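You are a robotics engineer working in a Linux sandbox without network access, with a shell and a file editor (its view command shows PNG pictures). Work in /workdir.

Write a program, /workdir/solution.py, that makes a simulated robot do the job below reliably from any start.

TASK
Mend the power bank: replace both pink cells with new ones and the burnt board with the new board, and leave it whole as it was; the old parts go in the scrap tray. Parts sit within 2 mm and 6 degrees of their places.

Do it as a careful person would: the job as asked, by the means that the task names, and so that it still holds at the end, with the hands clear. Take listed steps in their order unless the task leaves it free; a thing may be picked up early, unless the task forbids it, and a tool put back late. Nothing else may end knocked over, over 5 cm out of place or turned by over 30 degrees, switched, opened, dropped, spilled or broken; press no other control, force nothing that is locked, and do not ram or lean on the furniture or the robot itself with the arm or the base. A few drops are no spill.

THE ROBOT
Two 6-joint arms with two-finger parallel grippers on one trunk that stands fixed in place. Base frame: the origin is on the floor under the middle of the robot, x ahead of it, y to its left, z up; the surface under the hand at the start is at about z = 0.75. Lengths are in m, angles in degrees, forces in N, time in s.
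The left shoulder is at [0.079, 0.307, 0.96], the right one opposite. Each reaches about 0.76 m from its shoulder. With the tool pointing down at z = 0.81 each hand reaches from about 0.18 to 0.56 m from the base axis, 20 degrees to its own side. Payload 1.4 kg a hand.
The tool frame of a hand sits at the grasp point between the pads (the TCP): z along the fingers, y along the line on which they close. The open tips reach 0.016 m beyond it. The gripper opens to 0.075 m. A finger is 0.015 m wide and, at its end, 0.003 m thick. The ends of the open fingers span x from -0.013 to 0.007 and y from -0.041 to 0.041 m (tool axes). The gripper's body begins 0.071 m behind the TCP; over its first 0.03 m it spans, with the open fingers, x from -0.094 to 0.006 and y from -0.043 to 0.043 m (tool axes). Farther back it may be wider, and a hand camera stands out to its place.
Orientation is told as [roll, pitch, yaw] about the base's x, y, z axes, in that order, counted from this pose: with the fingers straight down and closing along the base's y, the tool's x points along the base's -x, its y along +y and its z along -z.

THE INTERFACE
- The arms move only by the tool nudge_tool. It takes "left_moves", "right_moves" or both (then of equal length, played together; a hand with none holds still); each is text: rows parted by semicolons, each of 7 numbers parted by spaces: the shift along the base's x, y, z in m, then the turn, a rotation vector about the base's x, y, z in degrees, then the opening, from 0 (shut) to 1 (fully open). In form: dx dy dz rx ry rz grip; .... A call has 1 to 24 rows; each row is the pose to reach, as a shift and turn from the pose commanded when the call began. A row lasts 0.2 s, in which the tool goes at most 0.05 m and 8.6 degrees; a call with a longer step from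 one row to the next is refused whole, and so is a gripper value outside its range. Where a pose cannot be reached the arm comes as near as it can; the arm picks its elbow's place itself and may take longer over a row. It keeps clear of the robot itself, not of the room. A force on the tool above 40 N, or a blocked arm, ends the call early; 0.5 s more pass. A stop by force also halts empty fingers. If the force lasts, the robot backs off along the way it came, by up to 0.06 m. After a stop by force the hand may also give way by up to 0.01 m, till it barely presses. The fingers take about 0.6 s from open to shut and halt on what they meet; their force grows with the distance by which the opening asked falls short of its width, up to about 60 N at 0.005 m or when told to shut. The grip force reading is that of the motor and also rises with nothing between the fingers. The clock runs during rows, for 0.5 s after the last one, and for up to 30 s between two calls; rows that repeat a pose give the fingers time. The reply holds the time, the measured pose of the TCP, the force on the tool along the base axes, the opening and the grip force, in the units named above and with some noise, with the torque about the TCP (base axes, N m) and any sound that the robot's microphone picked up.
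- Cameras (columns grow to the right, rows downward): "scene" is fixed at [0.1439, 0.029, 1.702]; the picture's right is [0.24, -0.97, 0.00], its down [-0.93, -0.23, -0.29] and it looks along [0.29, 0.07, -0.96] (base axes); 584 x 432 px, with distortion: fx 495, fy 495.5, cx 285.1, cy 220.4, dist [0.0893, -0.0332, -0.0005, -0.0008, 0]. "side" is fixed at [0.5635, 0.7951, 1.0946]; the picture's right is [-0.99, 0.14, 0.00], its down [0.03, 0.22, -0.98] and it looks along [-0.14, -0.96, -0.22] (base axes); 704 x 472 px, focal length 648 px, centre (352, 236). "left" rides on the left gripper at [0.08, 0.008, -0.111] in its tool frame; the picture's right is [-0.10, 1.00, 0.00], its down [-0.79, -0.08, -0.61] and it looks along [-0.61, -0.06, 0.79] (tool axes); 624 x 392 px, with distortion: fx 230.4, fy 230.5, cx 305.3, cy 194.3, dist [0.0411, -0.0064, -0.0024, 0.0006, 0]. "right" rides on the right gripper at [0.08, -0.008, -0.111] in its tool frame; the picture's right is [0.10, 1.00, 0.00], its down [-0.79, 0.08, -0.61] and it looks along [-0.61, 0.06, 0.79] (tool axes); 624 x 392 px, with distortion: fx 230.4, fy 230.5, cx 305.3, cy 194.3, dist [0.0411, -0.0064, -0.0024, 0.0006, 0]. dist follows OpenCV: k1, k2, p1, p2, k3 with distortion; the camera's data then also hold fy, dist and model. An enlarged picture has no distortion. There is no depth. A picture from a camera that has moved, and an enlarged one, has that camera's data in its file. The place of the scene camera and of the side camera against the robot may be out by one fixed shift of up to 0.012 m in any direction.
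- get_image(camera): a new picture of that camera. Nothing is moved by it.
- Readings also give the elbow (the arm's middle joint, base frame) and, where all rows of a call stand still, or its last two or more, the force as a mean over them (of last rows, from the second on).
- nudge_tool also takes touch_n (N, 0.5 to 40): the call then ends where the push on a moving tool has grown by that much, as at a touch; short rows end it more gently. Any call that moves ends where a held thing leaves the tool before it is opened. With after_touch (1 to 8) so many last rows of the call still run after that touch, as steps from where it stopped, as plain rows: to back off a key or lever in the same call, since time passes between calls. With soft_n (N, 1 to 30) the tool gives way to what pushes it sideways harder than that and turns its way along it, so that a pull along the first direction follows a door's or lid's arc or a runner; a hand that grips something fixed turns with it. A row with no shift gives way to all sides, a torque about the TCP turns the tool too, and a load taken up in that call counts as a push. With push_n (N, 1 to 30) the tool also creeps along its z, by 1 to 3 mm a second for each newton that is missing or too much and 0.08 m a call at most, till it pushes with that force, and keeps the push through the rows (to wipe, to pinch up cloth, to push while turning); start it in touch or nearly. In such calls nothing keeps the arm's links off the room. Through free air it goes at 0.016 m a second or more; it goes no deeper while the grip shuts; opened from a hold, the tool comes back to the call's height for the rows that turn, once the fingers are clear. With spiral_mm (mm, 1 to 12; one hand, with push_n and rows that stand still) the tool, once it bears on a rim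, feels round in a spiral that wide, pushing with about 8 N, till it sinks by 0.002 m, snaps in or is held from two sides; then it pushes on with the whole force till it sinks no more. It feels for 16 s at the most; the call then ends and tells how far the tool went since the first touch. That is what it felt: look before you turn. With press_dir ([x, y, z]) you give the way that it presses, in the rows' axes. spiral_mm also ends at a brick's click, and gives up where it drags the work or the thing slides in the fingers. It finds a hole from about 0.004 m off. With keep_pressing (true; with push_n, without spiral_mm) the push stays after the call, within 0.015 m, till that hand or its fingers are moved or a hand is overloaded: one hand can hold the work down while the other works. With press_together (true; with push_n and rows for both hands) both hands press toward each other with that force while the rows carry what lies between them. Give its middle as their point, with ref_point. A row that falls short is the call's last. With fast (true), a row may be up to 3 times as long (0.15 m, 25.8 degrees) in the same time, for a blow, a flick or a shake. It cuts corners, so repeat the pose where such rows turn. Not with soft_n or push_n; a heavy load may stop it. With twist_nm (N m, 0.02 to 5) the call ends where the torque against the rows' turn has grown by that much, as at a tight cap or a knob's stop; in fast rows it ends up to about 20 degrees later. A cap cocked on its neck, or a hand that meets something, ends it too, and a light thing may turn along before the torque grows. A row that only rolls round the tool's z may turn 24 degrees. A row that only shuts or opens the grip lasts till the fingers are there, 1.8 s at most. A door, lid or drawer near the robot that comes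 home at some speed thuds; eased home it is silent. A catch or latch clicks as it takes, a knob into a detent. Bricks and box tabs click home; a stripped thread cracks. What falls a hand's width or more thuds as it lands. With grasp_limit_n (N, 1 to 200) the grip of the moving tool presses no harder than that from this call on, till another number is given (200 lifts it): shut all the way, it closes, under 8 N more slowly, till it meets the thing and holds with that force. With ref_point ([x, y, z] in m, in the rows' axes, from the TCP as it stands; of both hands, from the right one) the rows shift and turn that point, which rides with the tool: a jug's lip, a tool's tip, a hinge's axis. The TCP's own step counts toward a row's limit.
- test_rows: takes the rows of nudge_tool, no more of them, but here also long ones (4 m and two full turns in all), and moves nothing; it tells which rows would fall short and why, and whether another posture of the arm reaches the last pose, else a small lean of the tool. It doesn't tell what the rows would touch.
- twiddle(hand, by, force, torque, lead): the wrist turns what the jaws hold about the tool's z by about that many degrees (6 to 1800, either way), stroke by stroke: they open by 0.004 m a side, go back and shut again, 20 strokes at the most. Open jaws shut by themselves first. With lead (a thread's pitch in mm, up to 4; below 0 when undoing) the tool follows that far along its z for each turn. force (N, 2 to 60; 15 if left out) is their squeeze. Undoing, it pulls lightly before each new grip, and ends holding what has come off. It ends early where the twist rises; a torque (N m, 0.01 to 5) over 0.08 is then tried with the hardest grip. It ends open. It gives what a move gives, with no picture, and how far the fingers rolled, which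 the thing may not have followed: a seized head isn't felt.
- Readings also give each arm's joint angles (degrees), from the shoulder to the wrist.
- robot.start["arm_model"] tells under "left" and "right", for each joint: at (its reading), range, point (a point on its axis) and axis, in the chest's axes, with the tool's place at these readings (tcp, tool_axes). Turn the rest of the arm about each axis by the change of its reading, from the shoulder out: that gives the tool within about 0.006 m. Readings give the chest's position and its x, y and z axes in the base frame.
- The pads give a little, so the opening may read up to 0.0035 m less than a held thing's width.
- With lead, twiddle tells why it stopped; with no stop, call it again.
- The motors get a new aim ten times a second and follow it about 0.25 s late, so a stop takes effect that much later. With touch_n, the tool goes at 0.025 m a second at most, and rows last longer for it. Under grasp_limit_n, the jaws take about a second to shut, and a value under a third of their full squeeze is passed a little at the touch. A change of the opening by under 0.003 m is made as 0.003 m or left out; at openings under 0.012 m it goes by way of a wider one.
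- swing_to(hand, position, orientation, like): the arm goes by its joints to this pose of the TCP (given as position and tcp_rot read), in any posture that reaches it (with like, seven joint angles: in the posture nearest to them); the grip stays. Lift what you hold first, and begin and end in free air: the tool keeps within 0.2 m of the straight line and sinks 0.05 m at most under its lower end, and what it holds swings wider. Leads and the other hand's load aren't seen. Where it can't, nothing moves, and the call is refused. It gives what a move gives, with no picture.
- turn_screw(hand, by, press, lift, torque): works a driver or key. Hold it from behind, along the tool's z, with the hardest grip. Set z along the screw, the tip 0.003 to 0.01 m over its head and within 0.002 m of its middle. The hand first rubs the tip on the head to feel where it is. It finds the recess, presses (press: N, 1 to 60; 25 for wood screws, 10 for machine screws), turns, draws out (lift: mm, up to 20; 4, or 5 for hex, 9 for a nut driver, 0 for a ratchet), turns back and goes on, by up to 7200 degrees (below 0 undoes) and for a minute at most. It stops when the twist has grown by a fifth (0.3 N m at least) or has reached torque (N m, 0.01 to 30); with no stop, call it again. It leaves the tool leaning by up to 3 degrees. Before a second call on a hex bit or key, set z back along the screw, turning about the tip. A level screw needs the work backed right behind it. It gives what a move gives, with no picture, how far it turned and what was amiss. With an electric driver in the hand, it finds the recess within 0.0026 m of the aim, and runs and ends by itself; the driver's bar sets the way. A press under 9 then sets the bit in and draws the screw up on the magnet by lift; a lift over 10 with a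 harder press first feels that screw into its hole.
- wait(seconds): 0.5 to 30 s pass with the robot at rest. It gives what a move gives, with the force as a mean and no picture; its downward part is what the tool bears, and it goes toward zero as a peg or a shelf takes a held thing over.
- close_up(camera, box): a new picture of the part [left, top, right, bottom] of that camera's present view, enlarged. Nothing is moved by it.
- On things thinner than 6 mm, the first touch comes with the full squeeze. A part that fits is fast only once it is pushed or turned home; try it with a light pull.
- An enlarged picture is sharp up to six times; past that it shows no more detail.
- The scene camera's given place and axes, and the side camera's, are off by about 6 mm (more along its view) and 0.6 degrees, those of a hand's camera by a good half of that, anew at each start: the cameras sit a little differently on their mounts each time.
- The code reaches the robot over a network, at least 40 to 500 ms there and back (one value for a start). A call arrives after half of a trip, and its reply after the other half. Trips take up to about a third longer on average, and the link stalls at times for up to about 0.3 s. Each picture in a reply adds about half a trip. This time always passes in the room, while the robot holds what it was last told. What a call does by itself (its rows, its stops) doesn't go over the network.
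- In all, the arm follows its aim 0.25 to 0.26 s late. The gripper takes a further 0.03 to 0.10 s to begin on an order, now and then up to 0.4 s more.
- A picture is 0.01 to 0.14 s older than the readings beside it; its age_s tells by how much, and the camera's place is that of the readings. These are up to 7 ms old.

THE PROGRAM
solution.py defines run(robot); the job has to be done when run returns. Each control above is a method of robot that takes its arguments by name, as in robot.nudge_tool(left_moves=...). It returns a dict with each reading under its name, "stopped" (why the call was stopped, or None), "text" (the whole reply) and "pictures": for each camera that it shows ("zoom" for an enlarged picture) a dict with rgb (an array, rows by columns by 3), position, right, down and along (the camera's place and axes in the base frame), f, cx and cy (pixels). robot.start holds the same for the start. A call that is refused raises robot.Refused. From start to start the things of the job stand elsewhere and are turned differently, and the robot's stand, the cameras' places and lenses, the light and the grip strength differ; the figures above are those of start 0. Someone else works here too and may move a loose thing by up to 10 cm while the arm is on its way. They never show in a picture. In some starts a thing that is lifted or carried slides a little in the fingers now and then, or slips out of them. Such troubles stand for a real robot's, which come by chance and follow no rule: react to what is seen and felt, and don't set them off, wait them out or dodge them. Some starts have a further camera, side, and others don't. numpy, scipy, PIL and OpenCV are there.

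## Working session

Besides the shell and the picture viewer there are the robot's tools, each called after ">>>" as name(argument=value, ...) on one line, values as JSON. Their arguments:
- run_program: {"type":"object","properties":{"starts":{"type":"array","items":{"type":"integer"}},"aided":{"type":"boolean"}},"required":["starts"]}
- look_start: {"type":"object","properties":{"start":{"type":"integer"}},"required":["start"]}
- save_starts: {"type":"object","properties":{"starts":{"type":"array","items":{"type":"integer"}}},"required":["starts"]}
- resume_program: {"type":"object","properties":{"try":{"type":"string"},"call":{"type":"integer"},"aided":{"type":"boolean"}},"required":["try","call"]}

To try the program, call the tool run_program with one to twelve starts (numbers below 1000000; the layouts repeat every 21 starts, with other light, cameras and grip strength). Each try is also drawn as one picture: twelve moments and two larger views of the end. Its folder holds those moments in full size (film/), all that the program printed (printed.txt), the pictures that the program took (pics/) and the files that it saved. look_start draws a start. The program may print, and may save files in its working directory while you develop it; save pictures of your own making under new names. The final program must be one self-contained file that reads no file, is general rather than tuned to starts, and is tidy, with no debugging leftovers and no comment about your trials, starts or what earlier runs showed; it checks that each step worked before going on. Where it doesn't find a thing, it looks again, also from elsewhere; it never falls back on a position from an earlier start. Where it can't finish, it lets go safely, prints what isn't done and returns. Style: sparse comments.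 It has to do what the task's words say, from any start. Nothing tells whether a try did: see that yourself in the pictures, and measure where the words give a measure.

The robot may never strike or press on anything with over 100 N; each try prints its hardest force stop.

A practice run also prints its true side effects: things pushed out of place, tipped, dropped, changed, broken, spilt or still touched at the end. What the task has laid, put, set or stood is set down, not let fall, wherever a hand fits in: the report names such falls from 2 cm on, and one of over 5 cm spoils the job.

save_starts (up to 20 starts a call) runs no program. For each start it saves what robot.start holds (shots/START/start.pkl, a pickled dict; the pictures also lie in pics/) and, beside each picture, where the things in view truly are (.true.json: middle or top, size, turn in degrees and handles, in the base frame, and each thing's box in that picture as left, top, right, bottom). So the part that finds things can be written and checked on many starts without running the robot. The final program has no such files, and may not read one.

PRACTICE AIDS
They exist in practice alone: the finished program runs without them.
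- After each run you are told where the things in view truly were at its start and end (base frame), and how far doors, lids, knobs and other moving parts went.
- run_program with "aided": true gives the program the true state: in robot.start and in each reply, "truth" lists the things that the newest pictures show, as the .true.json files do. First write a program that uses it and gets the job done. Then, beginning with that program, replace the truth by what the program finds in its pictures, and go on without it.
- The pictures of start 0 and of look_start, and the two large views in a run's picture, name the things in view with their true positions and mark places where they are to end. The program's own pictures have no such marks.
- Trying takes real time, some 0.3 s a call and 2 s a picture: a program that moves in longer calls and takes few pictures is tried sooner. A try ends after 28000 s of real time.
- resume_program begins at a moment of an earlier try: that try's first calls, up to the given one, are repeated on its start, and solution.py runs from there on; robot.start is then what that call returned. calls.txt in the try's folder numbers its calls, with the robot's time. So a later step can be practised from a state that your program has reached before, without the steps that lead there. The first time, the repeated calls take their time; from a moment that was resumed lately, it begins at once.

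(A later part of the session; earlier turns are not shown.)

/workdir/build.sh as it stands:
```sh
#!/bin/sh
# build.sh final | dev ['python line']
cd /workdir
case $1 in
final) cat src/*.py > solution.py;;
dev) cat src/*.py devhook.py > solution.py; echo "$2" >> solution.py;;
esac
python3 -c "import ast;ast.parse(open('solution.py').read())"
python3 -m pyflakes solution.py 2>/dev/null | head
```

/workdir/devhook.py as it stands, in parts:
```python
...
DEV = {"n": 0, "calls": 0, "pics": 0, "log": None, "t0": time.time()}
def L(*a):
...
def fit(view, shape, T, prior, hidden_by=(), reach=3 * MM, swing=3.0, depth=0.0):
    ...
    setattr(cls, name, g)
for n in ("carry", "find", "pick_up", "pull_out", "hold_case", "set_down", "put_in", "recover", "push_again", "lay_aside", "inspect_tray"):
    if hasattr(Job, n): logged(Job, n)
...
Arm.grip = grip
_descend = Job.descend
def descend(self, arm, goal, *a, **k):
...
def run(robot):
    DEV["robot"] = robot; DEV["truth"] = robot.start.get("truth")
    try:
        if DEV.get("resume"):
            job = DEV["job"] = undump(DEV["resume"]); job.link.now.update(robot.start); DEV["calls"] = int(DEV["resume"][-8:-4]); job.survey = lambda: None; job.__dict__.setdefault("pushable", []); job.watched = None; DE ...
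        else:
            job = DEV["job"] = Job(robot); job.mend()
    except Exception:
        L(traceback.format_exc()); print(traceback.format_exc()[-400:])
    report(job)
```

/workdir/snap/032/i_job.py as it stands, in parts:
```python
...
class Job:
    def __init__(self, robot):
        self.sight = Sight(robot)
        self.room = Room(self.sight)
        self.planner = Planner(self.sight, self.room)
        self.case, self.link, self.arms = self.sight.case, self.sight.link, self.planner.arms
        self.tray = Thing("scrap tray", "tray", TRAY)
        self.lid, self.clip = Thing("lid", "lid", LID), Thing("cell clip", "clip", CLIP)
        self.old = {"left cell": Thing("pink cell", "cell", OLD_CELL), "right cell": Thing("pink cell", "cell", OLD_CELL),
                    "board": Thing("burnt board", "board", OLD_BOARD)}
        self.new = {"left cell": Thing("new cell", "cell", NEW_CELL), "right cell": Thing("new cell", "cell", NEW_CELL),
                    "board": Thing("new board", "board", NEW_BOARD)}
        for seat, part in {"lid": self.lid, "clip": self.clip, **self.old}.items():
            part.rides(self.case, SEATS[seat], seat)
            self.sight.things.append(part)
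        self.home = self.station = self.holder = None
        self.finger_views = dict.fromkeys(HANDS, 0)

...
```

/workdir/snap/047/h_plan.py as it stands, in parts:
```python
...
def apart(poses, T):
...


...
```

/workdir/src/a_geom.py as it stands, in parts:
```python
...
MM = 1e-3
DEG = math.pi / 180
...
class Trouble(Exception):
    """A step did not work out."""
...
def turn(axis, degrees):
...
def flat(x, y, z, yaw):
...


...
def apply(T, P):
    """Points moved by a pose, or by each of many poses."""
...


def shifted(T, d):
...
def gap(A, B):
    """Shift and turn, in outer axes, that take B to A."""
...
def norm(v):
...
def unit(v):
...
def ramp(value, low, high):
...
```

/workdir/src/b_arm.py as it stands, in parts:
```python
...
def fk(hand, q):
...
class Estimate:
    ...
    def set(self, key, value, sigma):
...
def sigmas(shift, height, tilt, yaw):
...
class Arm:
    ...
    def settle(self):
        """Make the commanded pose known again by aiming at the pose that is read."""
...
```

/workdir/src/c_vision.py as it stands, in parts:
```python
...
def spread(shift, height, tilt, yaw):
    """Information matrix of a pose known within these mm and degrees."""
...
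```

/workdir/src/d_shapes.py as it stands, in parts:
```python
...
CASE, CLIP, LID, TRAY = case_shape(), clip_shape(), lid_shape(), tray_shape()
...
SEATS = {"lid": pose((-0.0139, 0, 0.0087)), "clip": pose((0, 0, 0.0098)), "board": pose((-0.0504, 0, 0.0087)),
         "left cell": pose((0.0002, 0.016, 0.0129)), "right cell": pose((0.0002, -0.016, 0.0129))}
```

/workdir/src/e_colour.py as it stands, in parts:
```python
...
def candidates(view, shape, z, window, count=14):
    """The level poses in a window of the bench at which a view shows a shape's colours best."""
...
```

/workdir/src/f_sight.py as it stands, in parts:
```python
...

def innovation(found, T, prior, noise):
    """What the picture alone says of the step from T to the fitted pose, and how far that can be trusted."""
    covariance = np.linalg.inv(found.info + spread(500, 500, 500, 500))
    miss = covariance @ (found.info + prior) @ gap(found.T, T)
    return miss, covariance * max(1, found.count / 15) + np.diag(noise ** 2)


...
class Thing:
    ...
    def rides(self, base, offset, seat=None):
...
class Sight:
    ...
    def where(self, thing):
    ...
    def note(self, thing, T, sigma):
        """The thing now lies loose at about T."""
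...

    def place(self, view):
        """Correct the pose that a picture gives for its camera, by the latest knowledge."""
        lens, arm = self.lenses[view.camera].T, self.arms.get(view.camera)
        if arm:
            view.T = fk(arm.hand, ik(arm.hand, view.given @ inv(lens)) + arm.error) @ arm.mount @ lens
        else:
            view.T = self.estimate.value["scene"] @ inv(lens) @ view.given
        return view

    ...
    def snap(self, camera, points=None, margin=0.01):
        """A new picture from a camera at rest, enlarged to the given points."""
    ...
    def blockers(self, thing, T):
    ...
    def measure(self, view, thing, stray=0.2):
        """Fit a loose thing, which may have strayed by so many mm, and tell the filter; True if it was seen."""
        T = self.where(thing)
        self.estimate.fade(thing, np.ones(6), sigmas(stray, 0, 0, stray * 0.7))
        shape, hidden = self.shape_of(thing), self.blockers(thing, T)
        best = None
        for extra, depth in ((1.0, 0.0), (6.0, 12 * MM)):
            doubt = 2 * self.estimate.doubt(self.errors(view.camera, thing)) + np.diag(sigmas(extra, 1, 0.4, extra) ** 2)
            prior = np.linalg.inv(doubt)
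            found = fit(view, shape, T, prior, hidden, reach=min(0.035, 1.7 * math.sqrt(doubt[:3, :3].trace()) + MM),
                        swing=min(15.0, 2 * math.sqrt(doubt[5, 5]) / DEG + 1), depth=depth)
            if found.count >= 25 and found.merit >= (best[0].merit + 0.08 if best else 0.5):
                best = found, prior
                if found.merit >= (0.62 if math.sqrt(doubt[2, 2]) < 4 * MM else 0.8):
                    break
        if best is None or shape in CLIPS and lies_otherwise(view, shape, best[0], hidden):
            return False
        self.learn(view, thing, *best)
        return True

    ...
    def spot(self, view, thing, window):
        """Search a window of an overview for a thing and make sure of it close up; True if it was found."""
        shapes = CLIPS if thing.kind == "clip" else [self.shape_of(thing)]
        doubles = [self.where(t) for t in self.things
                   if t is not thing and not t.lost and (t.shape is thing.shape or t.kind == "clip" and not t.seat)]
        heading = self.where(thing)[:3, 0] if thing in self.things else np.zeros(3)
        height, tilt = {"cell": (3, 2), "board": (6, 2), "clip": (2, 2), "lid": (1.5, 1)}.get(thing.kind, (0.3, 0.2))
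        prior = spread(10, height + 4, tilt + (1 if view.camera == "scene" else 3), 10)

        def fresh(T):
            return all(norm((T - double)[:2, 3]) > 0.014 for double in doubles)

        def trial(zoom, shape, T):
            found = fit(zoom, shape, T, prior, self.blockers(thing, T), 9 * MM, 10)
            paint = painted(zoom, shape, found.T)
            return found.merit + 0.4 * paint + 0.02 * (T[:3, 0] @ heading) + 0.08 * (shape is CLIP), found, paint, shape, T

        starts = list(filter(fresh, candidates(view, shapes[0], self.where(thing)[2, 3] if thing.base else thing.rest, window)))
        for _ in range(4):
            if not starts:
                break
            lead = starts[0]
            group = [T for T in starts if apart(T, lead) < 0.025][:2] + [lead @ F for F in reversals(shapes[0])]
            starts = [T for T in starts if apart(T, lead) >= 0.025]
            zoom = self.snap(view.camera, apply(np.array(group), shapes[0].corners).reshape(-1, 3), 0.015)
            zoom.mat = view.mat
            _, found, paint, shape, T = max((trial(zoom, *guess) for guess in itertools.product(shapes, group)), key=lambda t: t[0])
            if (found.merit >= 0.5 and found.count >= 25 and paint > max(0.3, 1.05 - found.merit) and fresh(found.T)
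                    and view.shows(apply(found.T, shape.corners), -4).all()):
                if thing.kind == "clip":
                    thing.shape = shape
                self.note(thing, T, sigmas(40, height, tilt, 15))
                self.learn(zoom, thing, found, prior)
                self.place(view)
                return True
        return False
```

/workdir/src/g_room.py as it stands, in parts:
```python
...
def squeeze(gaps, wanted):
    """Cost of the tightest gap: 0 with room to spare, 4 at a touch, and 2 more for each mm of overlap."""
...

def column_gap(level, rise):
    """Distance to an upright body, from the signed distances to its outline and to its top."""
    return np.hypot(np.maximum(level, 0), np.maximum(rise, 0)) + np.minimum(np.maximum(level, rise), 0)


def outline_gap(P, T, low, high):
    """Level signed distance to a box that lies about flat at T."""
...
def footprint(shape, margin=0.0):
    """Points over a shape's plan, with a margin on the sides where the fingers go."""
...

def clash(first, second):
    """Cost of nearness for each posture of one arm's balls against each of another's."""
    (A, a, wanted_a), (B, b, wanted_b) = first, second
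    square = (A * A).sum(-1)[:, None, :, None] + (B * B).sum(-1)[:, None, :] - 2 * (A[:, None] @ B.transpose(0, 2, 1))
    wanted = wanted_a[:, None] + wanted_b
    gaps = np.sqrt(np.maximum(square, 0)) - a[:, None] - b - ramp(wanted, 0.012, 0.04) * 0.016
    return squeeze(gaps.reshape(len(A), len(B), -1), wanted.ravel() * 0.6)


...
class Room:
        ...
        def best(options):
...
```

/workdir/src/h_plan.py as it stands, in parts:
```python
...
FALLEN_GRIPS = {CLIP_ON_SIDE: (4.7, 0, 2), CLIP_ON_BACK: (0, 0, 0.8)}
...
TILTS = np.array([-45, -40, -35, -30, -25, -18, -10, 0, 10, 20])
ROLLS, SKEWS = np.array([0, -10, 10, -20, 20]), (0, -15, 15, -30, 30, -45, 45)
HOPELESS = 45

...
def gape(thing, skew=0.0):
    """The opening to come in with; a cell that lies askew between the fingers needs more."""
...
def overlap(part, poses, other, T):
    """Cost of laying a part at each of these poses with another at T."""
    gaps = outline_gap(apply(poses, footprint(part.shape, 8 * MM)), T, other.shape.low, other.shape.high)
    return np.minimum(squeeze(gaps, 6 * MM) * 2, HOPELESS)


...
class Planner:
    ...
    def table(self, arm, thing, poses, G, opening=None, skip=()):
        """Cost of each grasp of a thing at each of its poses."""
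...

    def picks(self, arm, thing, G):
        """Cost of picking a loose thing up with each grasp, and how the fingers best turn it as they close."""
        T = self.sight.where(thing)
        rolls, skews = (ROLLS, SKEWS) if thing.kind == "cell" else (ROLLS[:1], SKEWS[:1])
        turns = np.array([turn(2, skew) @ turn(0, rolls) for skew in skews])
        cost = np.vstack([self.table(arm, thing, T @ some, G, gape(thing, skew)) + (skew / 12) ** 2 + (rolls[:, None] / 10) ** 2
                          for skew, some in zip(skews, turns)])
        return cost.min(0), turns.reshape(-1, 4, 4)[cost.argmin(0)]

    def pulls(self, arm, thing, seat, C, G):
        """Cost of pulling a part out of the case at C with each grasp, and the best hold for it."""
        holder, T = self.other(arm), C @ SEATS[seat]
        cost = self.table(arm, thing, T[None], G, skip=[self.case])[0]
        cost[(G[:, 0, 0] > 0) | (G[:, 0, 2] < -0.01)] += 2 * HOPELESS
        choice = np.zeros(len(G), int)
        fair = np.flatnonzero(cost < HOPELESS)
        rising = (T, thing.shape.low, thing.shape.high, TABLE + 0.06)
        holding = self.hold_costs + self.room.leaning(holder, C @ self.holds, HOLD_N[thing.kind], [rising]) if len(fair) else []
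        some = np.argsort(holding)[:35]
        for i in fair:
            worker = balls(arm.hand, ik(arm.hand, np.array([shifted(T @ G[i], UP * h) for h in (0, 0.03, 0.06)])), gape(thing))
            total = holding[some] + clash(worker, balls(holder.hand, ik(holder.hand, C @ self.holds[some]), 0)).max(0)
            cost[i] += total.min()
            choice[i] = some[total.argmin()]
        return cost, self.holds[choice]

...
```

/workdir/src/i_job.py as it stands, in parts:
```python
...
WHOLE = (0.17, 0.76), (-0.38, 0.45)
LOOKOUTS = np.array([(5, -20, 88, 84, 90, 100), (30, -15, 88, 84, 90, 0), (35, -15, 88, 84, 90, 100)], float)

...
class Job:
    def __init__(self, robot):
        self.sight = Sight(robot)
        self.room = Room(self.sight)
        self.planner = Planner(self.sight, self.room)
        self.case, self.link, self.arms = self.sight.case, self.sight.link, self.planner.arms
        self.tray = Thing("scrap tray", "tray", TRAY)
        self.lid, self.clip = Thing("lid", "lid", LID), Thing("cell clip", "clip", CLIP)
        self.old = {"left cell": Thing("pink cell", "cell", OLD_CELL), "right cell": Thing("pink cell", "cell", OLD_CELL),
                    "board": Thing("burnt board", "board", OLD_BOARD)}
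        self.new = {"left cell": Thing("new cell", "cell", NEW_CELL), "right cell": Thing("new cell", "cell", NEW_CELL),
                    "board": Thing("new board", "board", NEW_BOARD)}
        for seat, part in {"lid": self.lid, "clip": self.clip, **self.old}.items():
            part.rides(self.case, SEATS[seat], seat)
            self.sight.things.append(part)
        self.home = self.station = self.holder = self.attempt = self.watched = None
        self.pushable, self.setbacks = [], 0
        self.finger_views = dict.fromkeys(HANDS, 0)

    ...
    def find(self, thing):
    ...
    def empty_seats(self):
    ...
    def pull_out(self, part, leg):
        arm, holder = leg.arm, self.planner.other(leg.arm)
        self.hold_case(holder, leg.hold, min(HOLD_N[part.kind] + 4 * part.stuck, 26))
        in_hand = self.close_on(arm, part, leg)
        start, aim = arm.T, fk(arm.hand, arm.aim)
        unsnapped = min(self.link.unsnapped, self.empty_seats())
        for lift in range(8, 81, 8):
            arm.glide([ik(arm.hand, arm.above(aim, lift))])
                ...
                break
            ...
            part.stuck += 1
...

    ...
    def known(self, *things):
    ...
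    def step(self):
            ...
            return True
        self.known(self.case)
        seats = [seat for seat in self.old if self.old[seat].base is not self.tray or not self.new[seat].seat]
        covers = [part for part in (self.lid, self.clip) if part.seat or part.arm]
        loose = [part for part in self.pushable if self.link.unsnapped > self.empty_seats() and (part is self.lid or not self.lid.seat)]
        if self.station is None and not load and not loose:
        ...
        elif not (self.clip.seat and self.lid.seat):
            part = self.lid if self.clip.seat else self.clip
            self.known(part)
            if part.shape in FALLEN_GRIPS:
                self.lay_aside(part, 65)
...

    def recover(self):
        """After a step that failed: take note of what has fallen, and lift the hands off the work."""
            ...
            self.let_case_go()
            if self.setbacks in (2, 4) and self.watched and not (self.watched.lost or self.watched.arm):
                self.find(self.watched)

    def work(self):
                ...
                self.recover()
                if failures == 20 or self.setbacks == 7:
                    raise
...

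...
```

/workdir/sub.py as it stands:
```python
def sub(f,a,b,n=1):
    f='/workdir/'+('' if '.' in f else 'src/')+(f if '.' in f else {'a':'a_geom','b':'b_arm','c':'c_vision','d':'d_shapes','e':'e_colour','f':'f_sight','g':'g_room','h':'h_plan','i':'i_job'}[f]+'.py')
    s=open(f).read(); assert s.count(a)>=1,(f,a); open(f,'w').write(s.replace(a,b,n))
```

```bash
cd /workdir; python3 - <<'E'
from sub import sub
# planner
sub('h','''    return np.minimum(squeeze(gaps, 6 * MM) * 2, HOPELESS)''','''    return np.minimum(squeeze(gaps, 8 * MM) * 3.5, HOPELESS)''')
s=open('src/h_plan.py').read()
a=s.index('    def picks(self'); b=s.index('    def pulls(self')
s=s[:a]+'''    def picks(self, arm, thing, G):
        """Cost of picking a loose thing up with each grasp, and how the fingers best shift and turn it as they close."""
        T = self.sight.where(thing)
        rolls, slants = (ROLLS, SLANTS) if thing.kind == "cell" else (ROLLS[:1], SLANTS[:1])
        moves = np.array([flat(0, side * MM, 0, skew) @ turn(0, rolls) for skew, side in slants])
        skip = [self.case] if self.sight.on_case(thing, T) else []
        cost = np.vstack([self.table(arm, thing, T @ some, G, gape(thing, skew), skip)
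                          + (skew / 12) ** 2 + (side / 4) ** 2 + (rolls[:, None] / 10) ** 2
                          for (skew, side), some in zip(slants, moves)])
        return cost.min(0), moves.reshape(-1, 4, 4)[cost.argmin(0)]

'''+s[b:]
open('src/h_plan.py','w').write(s)
sub('h','''ROLLS, SKEWS = np.array([0, -10, 10, -20, 20]), (0, -15, 15, -30, 30, -45, 45)
''','''# A loose cell may be taken rolled, and askew (degrees) or off centre (mm).
ROLLS = np.array([0, -10, 10, -20, 20])
SLANTS = [(skew, 0) for skew in (0, -15, 15, -30, 30, -45, 45)] + [(0, -4.5), (0, 4.5)]
''')
# geometry helpers that sight needs
s=open('src/g_room.py').read()
a=s.index('def column_gap'); b=s.index('def clash')
moved=s[a:b]; open('src/g_room.py','w').write(s[:a]+s[b:])
sub('f','def innovation(',moved+'def innovation(')
sub('f','''    def place(self, view):''','''    def on_case(self, thing, T):
        """Whether a loose part at T has fallen onto the case."""
        if thing is self.case or thing.kind == "tray" or self.case not in self.things:
            return False
        return outline_gap(apply(T, footprint(thing.shape)), self.where(self.case), CASE.low, CASE.high).min() < -6 * MM

    def place(self, view):''')
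sub('f','''            if found.count >= 25 and found.merit >= (best[0].merit + 0.08 if best else 0.5):''','''            least = best[0].merit + 0.08 if best else 0.5 + 0.15 * ramp(apart(found.T, T), 0.01, 0.02)
            if found.count >= 25 and found.merit >= least:''')
sub('f','''        prior = spread(10, height + 4, tilt + (1 if view.camera == "scene" else 3), 10)

''','''
''')
sub('f','''        def trial(zoom, shape, T):
            found = fit(zoom, shape, T, prior, self.blockers(thing, T), 9 * MM, 10)
''','''        def trial(zoom, shape, T):
            found = fit(zoom, shape, T, prior, self.blockers(thing, T), 9 * MM, 10, 0.01 * perched)
''')
sub('f','''        starts = list(filter(fresh, candidates(view, shapes[0], self.where(thing)[2, 3] if thing.base else thing.rest, window)))
''','''        level = self.where(thing)[2, 3] if thing.base else thing.rest
        starts = list(filter(fresh, candidates(view, shapes[0], level, window)))
''')
sub('f','''            zoom = self.snap(view.camera, apply(np.array(group)''','''            perched = self.on_case(thing, lead)
            if perched and not thing.base:
                group = [shifted(T, 0.01 * unit(view.eye - T[:3, 3])) for T in group]
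            doubt = sigmas(40, height + 5 * perched, tilt + 5 * perched, 15)
            prior = np.diag((doubt + sigmas(-30, 4, 1 if view.camera == "scene" else 3, -5)) ** -2)
            zoom = self.snap(view.camera, apply(np.array(group)''')
sub('f','''self.note(thing, T, sigmas(40, height, tilt, 15))''','''self.note(thing, T, doubt)''')
# job
sub('i','''        in_hand = self.close_on(arm, part, leg)
        start, aim''','''        self.pulled = part, part.seat
        in_hand = self.close_on(arm, part, leg)
        start, aim''')
sub('i','''self.holder = self.attempt = self.watched = None''','''self.holder = None
        self.attempt = self.watched = self.pulled = None''')
sub('i','''            self.attempt = self.watched = None
''','''            self.attempt = self.watched = self.pulled = None
''')
sub('i','''        self.known(self.case)
        seats = [seat for seat in self.old if self.old[seat].base is not self.tray or not self.new[seat].seat]
        covers = [part for part in (self.lid, self.clip) if part.seat or part.arm]
''','''        self.known(self.case, self.lid, self.clip)
        seats = [seat for seat in self.old if self.old[seat].base is not self.tray or not self.new[seat].seat]
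        covers = [part for part in (self.lid, self.clip) if part.arm or self.sight.on_case(part, self.sight.where(part))]
''')
sub('i','''            part = self.lid if self.clip.seat else self.clip
            self.known(part)
''','''            part = self.lid if self.clip.seat else self.clip
''')
sub('i','''            if self.setbacks in (2, 4) and''','''            if self.pulled:
                self.trace(*self.pulled)
            if self.setbacks in (2, 4) and''')
sub('i','''    def recover(self):''','''    def trace(self, part, seat):
        """A part that came loose but is not in the hand has fallen back into its seat, or lies elsewhere."""
        if part.arm or part.seat and self.link.unsnapped <= self.empty_seats():
            return
        part.rides(self.case, SEATS[seat], seat)
        self.find(part, 0.1)
        off = gap(self.sight.where(part), self.sight.where(self.case) @ SEATS[seat])
        askew = min(abs(off[5]), math.pi - abs(off[5])) if part is self.clip else abs(off[5])
        if norm(off[:2]) < 5 * MM and askew < 10 * DEG and part.shape not in FALLEN_GRIPS:
            part.rides(self.case, SEATS[seat], seat)

    def recover(self):''')
sub('i','''        self.find(part, 0.1)''','''        self.find(part)''')
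sub('devhook.py','''job.watched = None;''','''job.watched = job.pulled = None;''')
sub('devhook.py','''"lay_aside", "inspect_tray"''','''"lay_aside", "inspect_tray", "trace"''')
sub('devhook.py','''_descend = Job.descend''','''_play = Arm.play
def play(self, aims):
    d = DEV.get("drop")
    if d and d["arm"] is self and self.opening == 0 and self.width > 10:
        ks = [k for k, q in enumerate(aims) if fk(self.hand, q)[2, 3] > d["z"]]
        if ks:
            DEV["drop"] = None; _play(self, aims[:ks[0] + 1]); load, self.load = self.load, None
            L("  ** DROP at %.0f" % ((self.T[2, 3] - d["z0"]) * 1e3))
            for o in (self.width + 5, 0): self.opening = o; _play(self, [self.aim] * 3)
            self.load = load; self.settle()
            raise Trouble("the %s slipped (sabotage)" % d["name"])
    _play(self, aims)
Arm.play = play
_close = Job.close_on
def close_on(self, arm, thing, leg):
    r = _close(self, arm, thing, leg); DEV["drop"] = None
    if DEV.get("sabotage"):
        rng = DEV.setdefault("rng", np.random.default_rng(int(abs(self.home[0, 3] if self.home is not None else arm.T[0, 3]) * 1e6)))
        key = id(thing), bool(thing.seat)
        if key not in DEV.setdefault("dropped", set()) and rng.uniform() < DEV["sabotage"]:
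            DEV["dropped"].add(key); z = fk(arm.hand, arm.aim)[2, 3]
            DEV["drop"] = dict(arm=arm, name=thing.name, z0=arm.T[2, 3], z=z + (rng.uniform(0.025, 0.04) if thing.seat else rng.uniform(0.012, 0.029)))
    return r
Job.close_on = close_on
_descend = Job.descend''')
sub('i','failures == 20','failures == PATIENCE')
sub('i','LOOKOUTS =','PATIENCE = 20\nLOOKOUTS =')
E
sed -n '/def spot(self/,$p' src/f_sight.py; ./build.sh dev 'DEV["keep"]=1; DEV["sabotage"]=0.7; PATIENCE=40'
```

```text
    def spot(self, view, thing, window):
        """Search a window of an overview for a thing and make sure of it close up; True if it was found."""
        shapes = CLIPS if thing.kind == "clip" else [self.shape_of(thing)]
        doubles = [self.where(t) for t in self.things
                   if t is not thing and not t.lost and (t.shape is thing.shape or t.kind == "clip" and not t.seat)]
        heading = self.where(thing)[:3, 0] if thing in self.things else np.zeros(3)
        height, tilt = {"cell": (3, 2), "board": (6, 2), "clip": (2, 2), "lid": (1.5, 1)}.get(thing.kind, (0.3, 0.2))

        def fresh(T):
            return all(norm((T - double)[:2, 3]) > 0.014 for double in doubles)

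        def trial(zoom, shape, T):
            found = fit(zoom, shape, T, prior, self.blockers(thing, T), 9 * MM, 10, 0.01 * perched)
            paint = painted(zoom, shape, found.T)
            return found.merit + 0.4 * paint + 0.02 * (T[:3, 0] @ heading) + 0.08 * (shape is CLIP), found, paint, shape, T

        level = self.where(thing)[2, 3] if thing.base else thing.rest
        starts = list(filter(fresh, candidates(view, shapes[0], level, window)))
        for _ in range(4):
            if not starts:
                break
            lead = starts[0]
            group = [T for T in starts if apart(T, lead) < 0.025][:2] + [lead @ F for F in reversals(shapes[0])]
            starts = [T for T in starts if apart(T, lead) >= 0.025]
            perched = self.on_case(thing, lead)
            if perched and not thing.base:
                group = [shifted(T, 0.01 * unit(view.eye - T[:3, 3])) for T in group]
            doubt = sigmas(40, height + 5 * perched, tilt + 5 * perched, 15)
            prior = np.diag((doubt + sigmas(-30, 4, 1 if view.camera == "scene" else 3, -5)) ** -2)
            zoom = self.snap(view.camera, apply(np.array(group), shapes[0].corners).reshape(-1, 3), 0.015)
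            zoom.mat = view.mat
            _, found, paint, shape, T = max((trial(zoom, *guess) for guess in itertools.product(shapes, group)), key=lambda t: t[0])
            if (found.merit >= 0.5 and found.count >= 25 and paint > max(0.3, 1.05 - found.merit) and fresh(found.T)
                    and view.shows(apply(found.T, shape.corners), -4).all()):
                if thing.kind == "clip":
                    thing.shape = shape
                self.note(thing, T, doubt)
                self.learn(zoom, thing, found, prior)
                self.place(view)
                return True
        return False
```

```bash
cd /workdir && ls && wc -l src/*.py && tail -5 solution.py && cat build.sh && cat devhook.py
```

```text
b2.py
base.py
bench.py
build.sh
c1.py
c2.py
c3.py
c4.py
c5.py
ctx
dev.py
devhook.py
e.py
e1.py
e_insert.py
e_teardown.py
exp1.py
fits_012_start18.pkl
fits_012_start9.pkl
fm.py
fm2.py
lg
log.txt
mc.pkl
mont.py
off.py
offl.py
p1.py
pics
pr.sh
r1.pkl
r1.py
r2.py
r3.py
r4.py
r5.py
r6.py
r7.py
r8.py
runs
shots
sm
snap
solution.py
src
src_old
start0
sub.py
sv.py
t1.py
t10.py
t11.py
t12.py
t13.py
t14.py
t15.py
t16.py
t17.py
t18.py
t19.py
t2.py
t3.py
t4.py
t5.py
t6.py
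t7.py
t8.py
t9.py
v
   156 src/a_geom.py
   292 src/b_arm.py
   316 src/c_vision.py
   105 src/d_shapes.py
   102 src/e_colour.py
   319 src/f_sight.py
   233 src/g_room.py
   263 src/h_plan.py
   509 src/i_job.py
  2295 total
            job = DEV["job"] = Job(robot); job.mend()
    except Exception:
        L(traceback.format_exc()); print(traceback.format_exc()[-400:])
    report(job)
DEV["keep"]=1; DEV["sabotage"]=0.7; PATIENCE=40
#!/bin/sh
# build.sh final | dev ['python line']
cd /workdir
case $1 in
final) cat src/*.py > solution.py;;
dev) cat src/*.py devhook.py > solution.py; echo "$2" >> solution.py;;
esac
python3 -c "import ast;ast.parse(open('solution.py').read())"
python3 -m pyflakes solution.py 2>/dev/null | head


# ======== DEV ONLY
import pickle, os, time, sys, io, traceback
np.set_printoptions(precision=1, suppress=True, linewidth=170)
S6 = np.array([1e3] * 3 + [1 / DEG] * 3)
DEV = {"n": 0, "calls": 0, "pics": 0, "log": None, "t0": time.time()}
def L(*a):
    if DEV["log"] is None: DEV["log"] = open("log.txt", "w", 1)
    DEV["log"].write(" ".join(" ".join(str(x).split()) if isinstance(x, np.ndarray) else str(x) for x in a) + "\n")
def dev_draw(view, shape, T, hid):
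    im = (255 * (np.clip(view.rgb[:, :, ::-1], 0, 255) / 255) ** .65).astype(np.uint8).copy()
    rows = shape.outline(view, T, hid)
    if len(rows):
        n, found, clear = find_edges(view, T, rows, 2.5)
        u = view.project(apply(T, rows[:, :3])); miss = np.abs((n * (found - u)).sum(1))
        for a, m, c in zip(u, miss, clear):
            cv2.circle(im, tuple(int(v) for v in np.round(a * 8)), 8, (0, 255, 0) if m < 1.3 and c > .3 else (255, 0, 255), -1, cv2.LINE_AA, 3)
    return im
class Pick(pickle.Pickler):
    def persistent_id(self, o):
        if o is DEV.get("robot"): return "robot"
        if isinstance(o, type) and globals().get(o.__name__) is o and o.__module__ == __name__: return o.__name__
        if isinstance(o, Shape):
            for k, v in globals().items():
                if v is o: return k
class Unpick(pickle.Unpickler):
    def persistent_load(self, k): return DEV.get("robot") if k == "robot" else globals()[k]
def dump(o, f):
    with open(f, "wb") as h: Pick(h).dump(o)
def undump(f): return Unpick(open(f, "rb")).load()
_fit = fit
def fit(view, shape, T, prior, hidden_by=(), reach=3 * MM, swing=3.0, depth=0.0):
    r = _fit(view, shape, T, prior, hidden_by, reach, swing, depth)
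    if not DEV.get("robot"): return r
    DEV["n"] += 1
    fr = sys._getframe(1)
    if fr.f_code.co_name.startswith("<"): fr = fr.f_back
    th = fr.f_locals.get("thing"); name = fr.f_code.co_name.replace("measure_", "").replace("measure", "m") + ":" + (th.name if th else "")
    im = dev_draw(view, shape, r.T, hidden_by)
    cv2.putText(im, "%d %s %.2f" % (DEV["n"], name, r.merit), (3, 14), 0, .5, (0, 255, 255))
    cv2.imwrite("f%04d.jpg" % DEV["n"], im, [1, 80])
    L("    f%d" % DEV["n"], view.camera[0], name, "%.2f" % r.merit, r.count, (gap(r.T, T) * S6).round(1))
    if DEV.get("keep"):
        v = copy.copy(view); v.smooth = {}; v.rgb = cv2.imencode(".png", view.rgb.astype(np.uint8))[1]
        dump(dict(name=name, v=v, T0=T, T=r.T, prior=prior, reach=reach, swing=swing, h=list(hidden_by), shape=th and th.shape,
                  seats=[(t.shape, t.seat) for t in DEV["job"].sight.things if t.seat]), "f%04d.pkl" % DEV["n"])
    return r
_fade = Estimate.fade
def fade(self, key, keep, sigma):
    if DEV.get("robot") and sys._getframe(1).f_code.co_name == "learn": L("    surprise", getattr(key, "name", key), sigma * (S6 if isinstance(key, Thing) else 1))
    _fade(self, key, keep, sigma)
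Estimate.fade = fade
_call = Link.call
def call(self, name, **a):
    r = _call(self, name, **a); DEV["calls"] += 1; DEV["pics"] += name in ("close_up", "get_image")
    if r.get("truth"): DEV["truth"] = r["truth"]
    known = ("stops so far", "clock", "left_", "right_", "chest", "left joints", "right joints")
    extra = [l for l in r.get("text", "").splitlines() if not l.startswith(known)] if name not in ("close_up", "get_image") else []
    if name == "wait": L("    wait")
    if extra or r.get("stopped"): L("  >> c%d" % DEV["calls"], name, r.get("stopped") or "", *[e[:150] for e in extra if not e.startswith("stopped")])
    return r
Link.call = call
_book = Job.book_scrap
def book(self, part): _book(self, part); L("  booked", part.name, part.base is self.tray, part.base and (part.offset[:3, 3] * 1e3).round(), "err", true_of(part) and true_of(self.tray) and ((self.sight.where(part) - self.sight.where(self.tray))[:2, 3] - np.subtract(true_of(part)["centre"], true_of(self.tray)["centre"])[:2]) * 1e3)
Job.book_scrap = book
def true(name): return [t for t in DEV.get("truth") or [] if t["name"] == name]
NAMES = {"power bank": "power bank case", "lid": "white power bank lid", "cell clip": "yellow cell clip", "new cell": "new green cell", "scrap tray": "red scrap tray"}
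def true_of(th):
    p = DEV["job"].sight.where(th)[:3, 3]; ts = true(NAMES.get(th.name, th.name))
    return min(ts, key=lambda t: norm(p - t["centre"])) if ts else None
def true_off(th, seat):
    c, t = true_of(DEV["job"].case), true_of(th)
    if not (c and t): return ""
    mid = (th.shape.low + th.shape.high) / 2 * (0, 0, 1)
    return "TRUE %s yaw %d tilt %d" % (((apply(inv(flat(*c["centre"][:2], TABLE, c["yaw"])), t["centre"]) - apply(SEATS[seat], mid)) * 1e3).round(0), wrap(t["yaw"] - c["yaw"]), t["tilt"])
def say(x):
    if isinstance(x, Thing): return x.name
    if isinstance(x, Arm): return x.hand
    if isinstance(x, Leg): return "[%s cost %.1f %s tilt %.0f roll %s %s %s %.0f]" % (x.arm.hand, x.cost, "AB"[int(x.grasp[0, 0] > 0)], np.degrees(np.arcsin(x.grasp[0, 2] * np.sign(x.grasp[0, 0]))), "" if x.roll is None else "%.0f/%.0f" % (np.degrees(np.arctan2(x.roll[2, 1], x.roll[2, 2])), yaw_of(x.roll)), "last" if x.last else "mat", (x.target[:2, 3] * 1e3).round(), yaw_of(x.target))
    if isinstance(x, np.ndarray) and x.shape == (4, 4): return "%s %.0f" % ((x[:2, 3] * 1e3).round(), yaw_of(x))
    return x if isinstance(x, str) else ""
def logged(cls, name):
    f = getattr(cls, name)
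    def g(self, *a, **k):
        if DEV.get("robot") and name != "carry": L("%s c%d" % (name.upper(), DEV["calls"]), *map(say, a))
        try: return f(self, *a, **k)
        except Trouble as e:
            if not getattr(e, "told", 0): L("  !! c%d" % DEV["calls"], e); e.told = 1
            raise
    setattr(cls, name, g)
for n in ("carry", "find", "pick_up", "pull_out", "hold_case", "set_down", "put_in", "recover", "push_again", "lay_aside", "inspect_tray", "trace"):
    if hasattr(Job, n): logged(Job, n)
def load_off(arm):
    s = DEV["job"].sight; th = arm.load
    if not th: return ""
    seat = min(SEATS, key=lambda k: norm(gap(s.where(s.case) @ SEATS[k], s.where(th))[:3]) + (th.kind not in k))
    g = gap(inv(s.where(s.case)) @ s.where(th), SEATS[seat]) * S6
    return g if norm(g[:3]) < 30 else "z %.1f" % ((s.where(th)[2, 3] - TABLE) * 1e3)
_press = Arm.press
def press(self, n):
    z = self.T; a = load_off(self); _press(self, n)
    if n > 2: L("  press %.0f" % n, a, "->", load_off(self) if self.load and self.load.kind != "case" else gap(self.T, z) * S6, "over %.0f" % (overshoot(self.hand, self.joints, self.aim) * 1e3))
Arm.press = press
_creep = Arm.creep
def creep(self, T, *a):
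    _creep(self, T, *a)
    if sys._getframe(1).f_code.co_name == "close_on": L("    fine", gap(self.T, T)[:3] * 1e3, "F %.1f" % self.force[2])
Arm.creep = creep
_grip = Arm.grip
def grip(self, o): _grip(self, o); L("  grip %.0f -> %.1f" % (o, self.width))
Arm.grip = grip
_play = Arm.play
def play(self, aims):
    d = DEV.get("drop")
    if d and d["arm"] is self and self.opening == 0 and self.width > 10:
        ks = [k for k, q in enumerate(aims) if fk(self.hand, q)[2, 3] > d["z"]]
        if ks:
            DEV["drop"] = None; _play(self, aims[:ks[0] + 1]); load, self.load = self.load, None
            L("  ** DROP at %.0f" % ((self.T[2, 3] - d["z0"]) * 1e3))
            for o in (self.width + 5, 0): self.opening = o; _play(self, [self.aim] * 3)
            self.load = load; self.settle()
            raise Trouble("the %s slipped (sabotage)" % d["name"])
    _play(self, aims)
Arm.play = play
_close = Job.close_on
def close_on(self, arm, thing, leg):
    r = _close(self, arm, thing, leg); DEV["drop"] = None
    if DEV.get("sabotage"):
        rng = DEV.setdefault("rng", np.random.default_rng(int(abs(self.home[0, 3] if self.home is not None else arm.T[0, 3]) * 1e6)))
        key = id(thing), bool(thing.seat)
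        if key not in DEV.setdefault("dropped", set()) and rng.uniform() < DEV["sabotage"]:
            DEV["dropped"].add(key); z = fk(arm.hand, arm.aim)[2, 3]
            DEV["drop"] = dict(arm=arm, name=thing.name, z0=arm.T[2, 3], z=z + (rng.uniform(0.025, 0.04) if thing.seat else rng.uniform(0.012, 0.029)))
    return r
Job.close_on = close_on
_descend = Job.descend
def descend(self, arm, goal, *a, **k):
    r = _descend(self, arm, goal, *a, **k); G = goal(); e = gap(arm.T, G) * S6; R = turn(2, yaw_of(G @ DOWN))[:3, :3]
    L("  down", np.r_[e[:3] @ R, e[3:] @ R], "q", arm.joints.round(0), "F", arm.force); return r
Job.descend = descend
_way = Room.way
def way(self, arm, end):
    p = _way(self, arm, end)
    if DEV.get("robot"): L("  way", arm.hand, "cost %.1f" % self.crowding(*balls(arm.hand, p, arm.opening)).max(), "top %.0f" % ((fk(arm.hand, p)[:, 2, 3].max() - TABLE) * 1e3))
    return p
Room.way = way
_put = Job.put_in
def put_in(self, part, seat):
    try: _put(self, part, seat)
    finally: L("  ", true_off(part, seat))
Job.put_in = put_in
_step = Job.step
def save_state(job, f):
    job.link.now.pop("pictures", None); job.link.now.pop("truth", None)
    for v in job.sight.lenses.values(): v.rgb = None; v.smooth = {}
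    for v, _ in job.room.charts: v.smooth = {}
    job.__dict__.pop("survey", None); dump(job, f)
def step(self):
    save_state(self, "s%04d.pkl" % DEV["calls"])
    if DEV.get("until") and DEV["until"](self): return False
    try: return _step(self)
    except Trouble: raise
    except Exception: L(traceback.format_exc()); raise
Job.step = step
def report(job):
    for th in job.sight.things:
        if not th.lost:
            t = true_of(th); T = job.sight.where(th)
            L("AT", th.name, th.seat or "", (T[:3, 3] * 1e3).round(), round(yaw_of(T)), *(("err", (T[:2, 3] - t["centre"][:2]) * 1e3, round(wrap(yaw_of(T) - t["yaw"]))) if t else ()))
    L("BOTTLE", None if job.room.bottle is None else job.room.bottle * 1e3)
    print("troubles", open("log.txt").read().count("!!"), "calls", DEV["calls"], "pics", DEV["pics"], "real %.0f cpu %.0f" % (time.time() - DEV["t0"], time.process_time()))
def run(robot):
    DEV["robot"] = robot; DEV["truth"] = robot.start.get("truth")
    try:
        if DEV.get("resume"):
            job = DEV["job"] = undump(DEV["resume"]); job.link.now.update(robot.start); DEV["calls"] = int(DEV["resume"][-8:-4]); job.survey = lambda: None; job.__dict__.setdefault("pushable", []); job.watched = job.pulled = None; DEV.get("exp", Job.mend)(job)
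        else:
            job = DEV["job"] = Job(robot); job.mend()
    except Exception:
        L(traceback.format_exc()); print(traceback.format_exc()[-400:])
    report(job)
```

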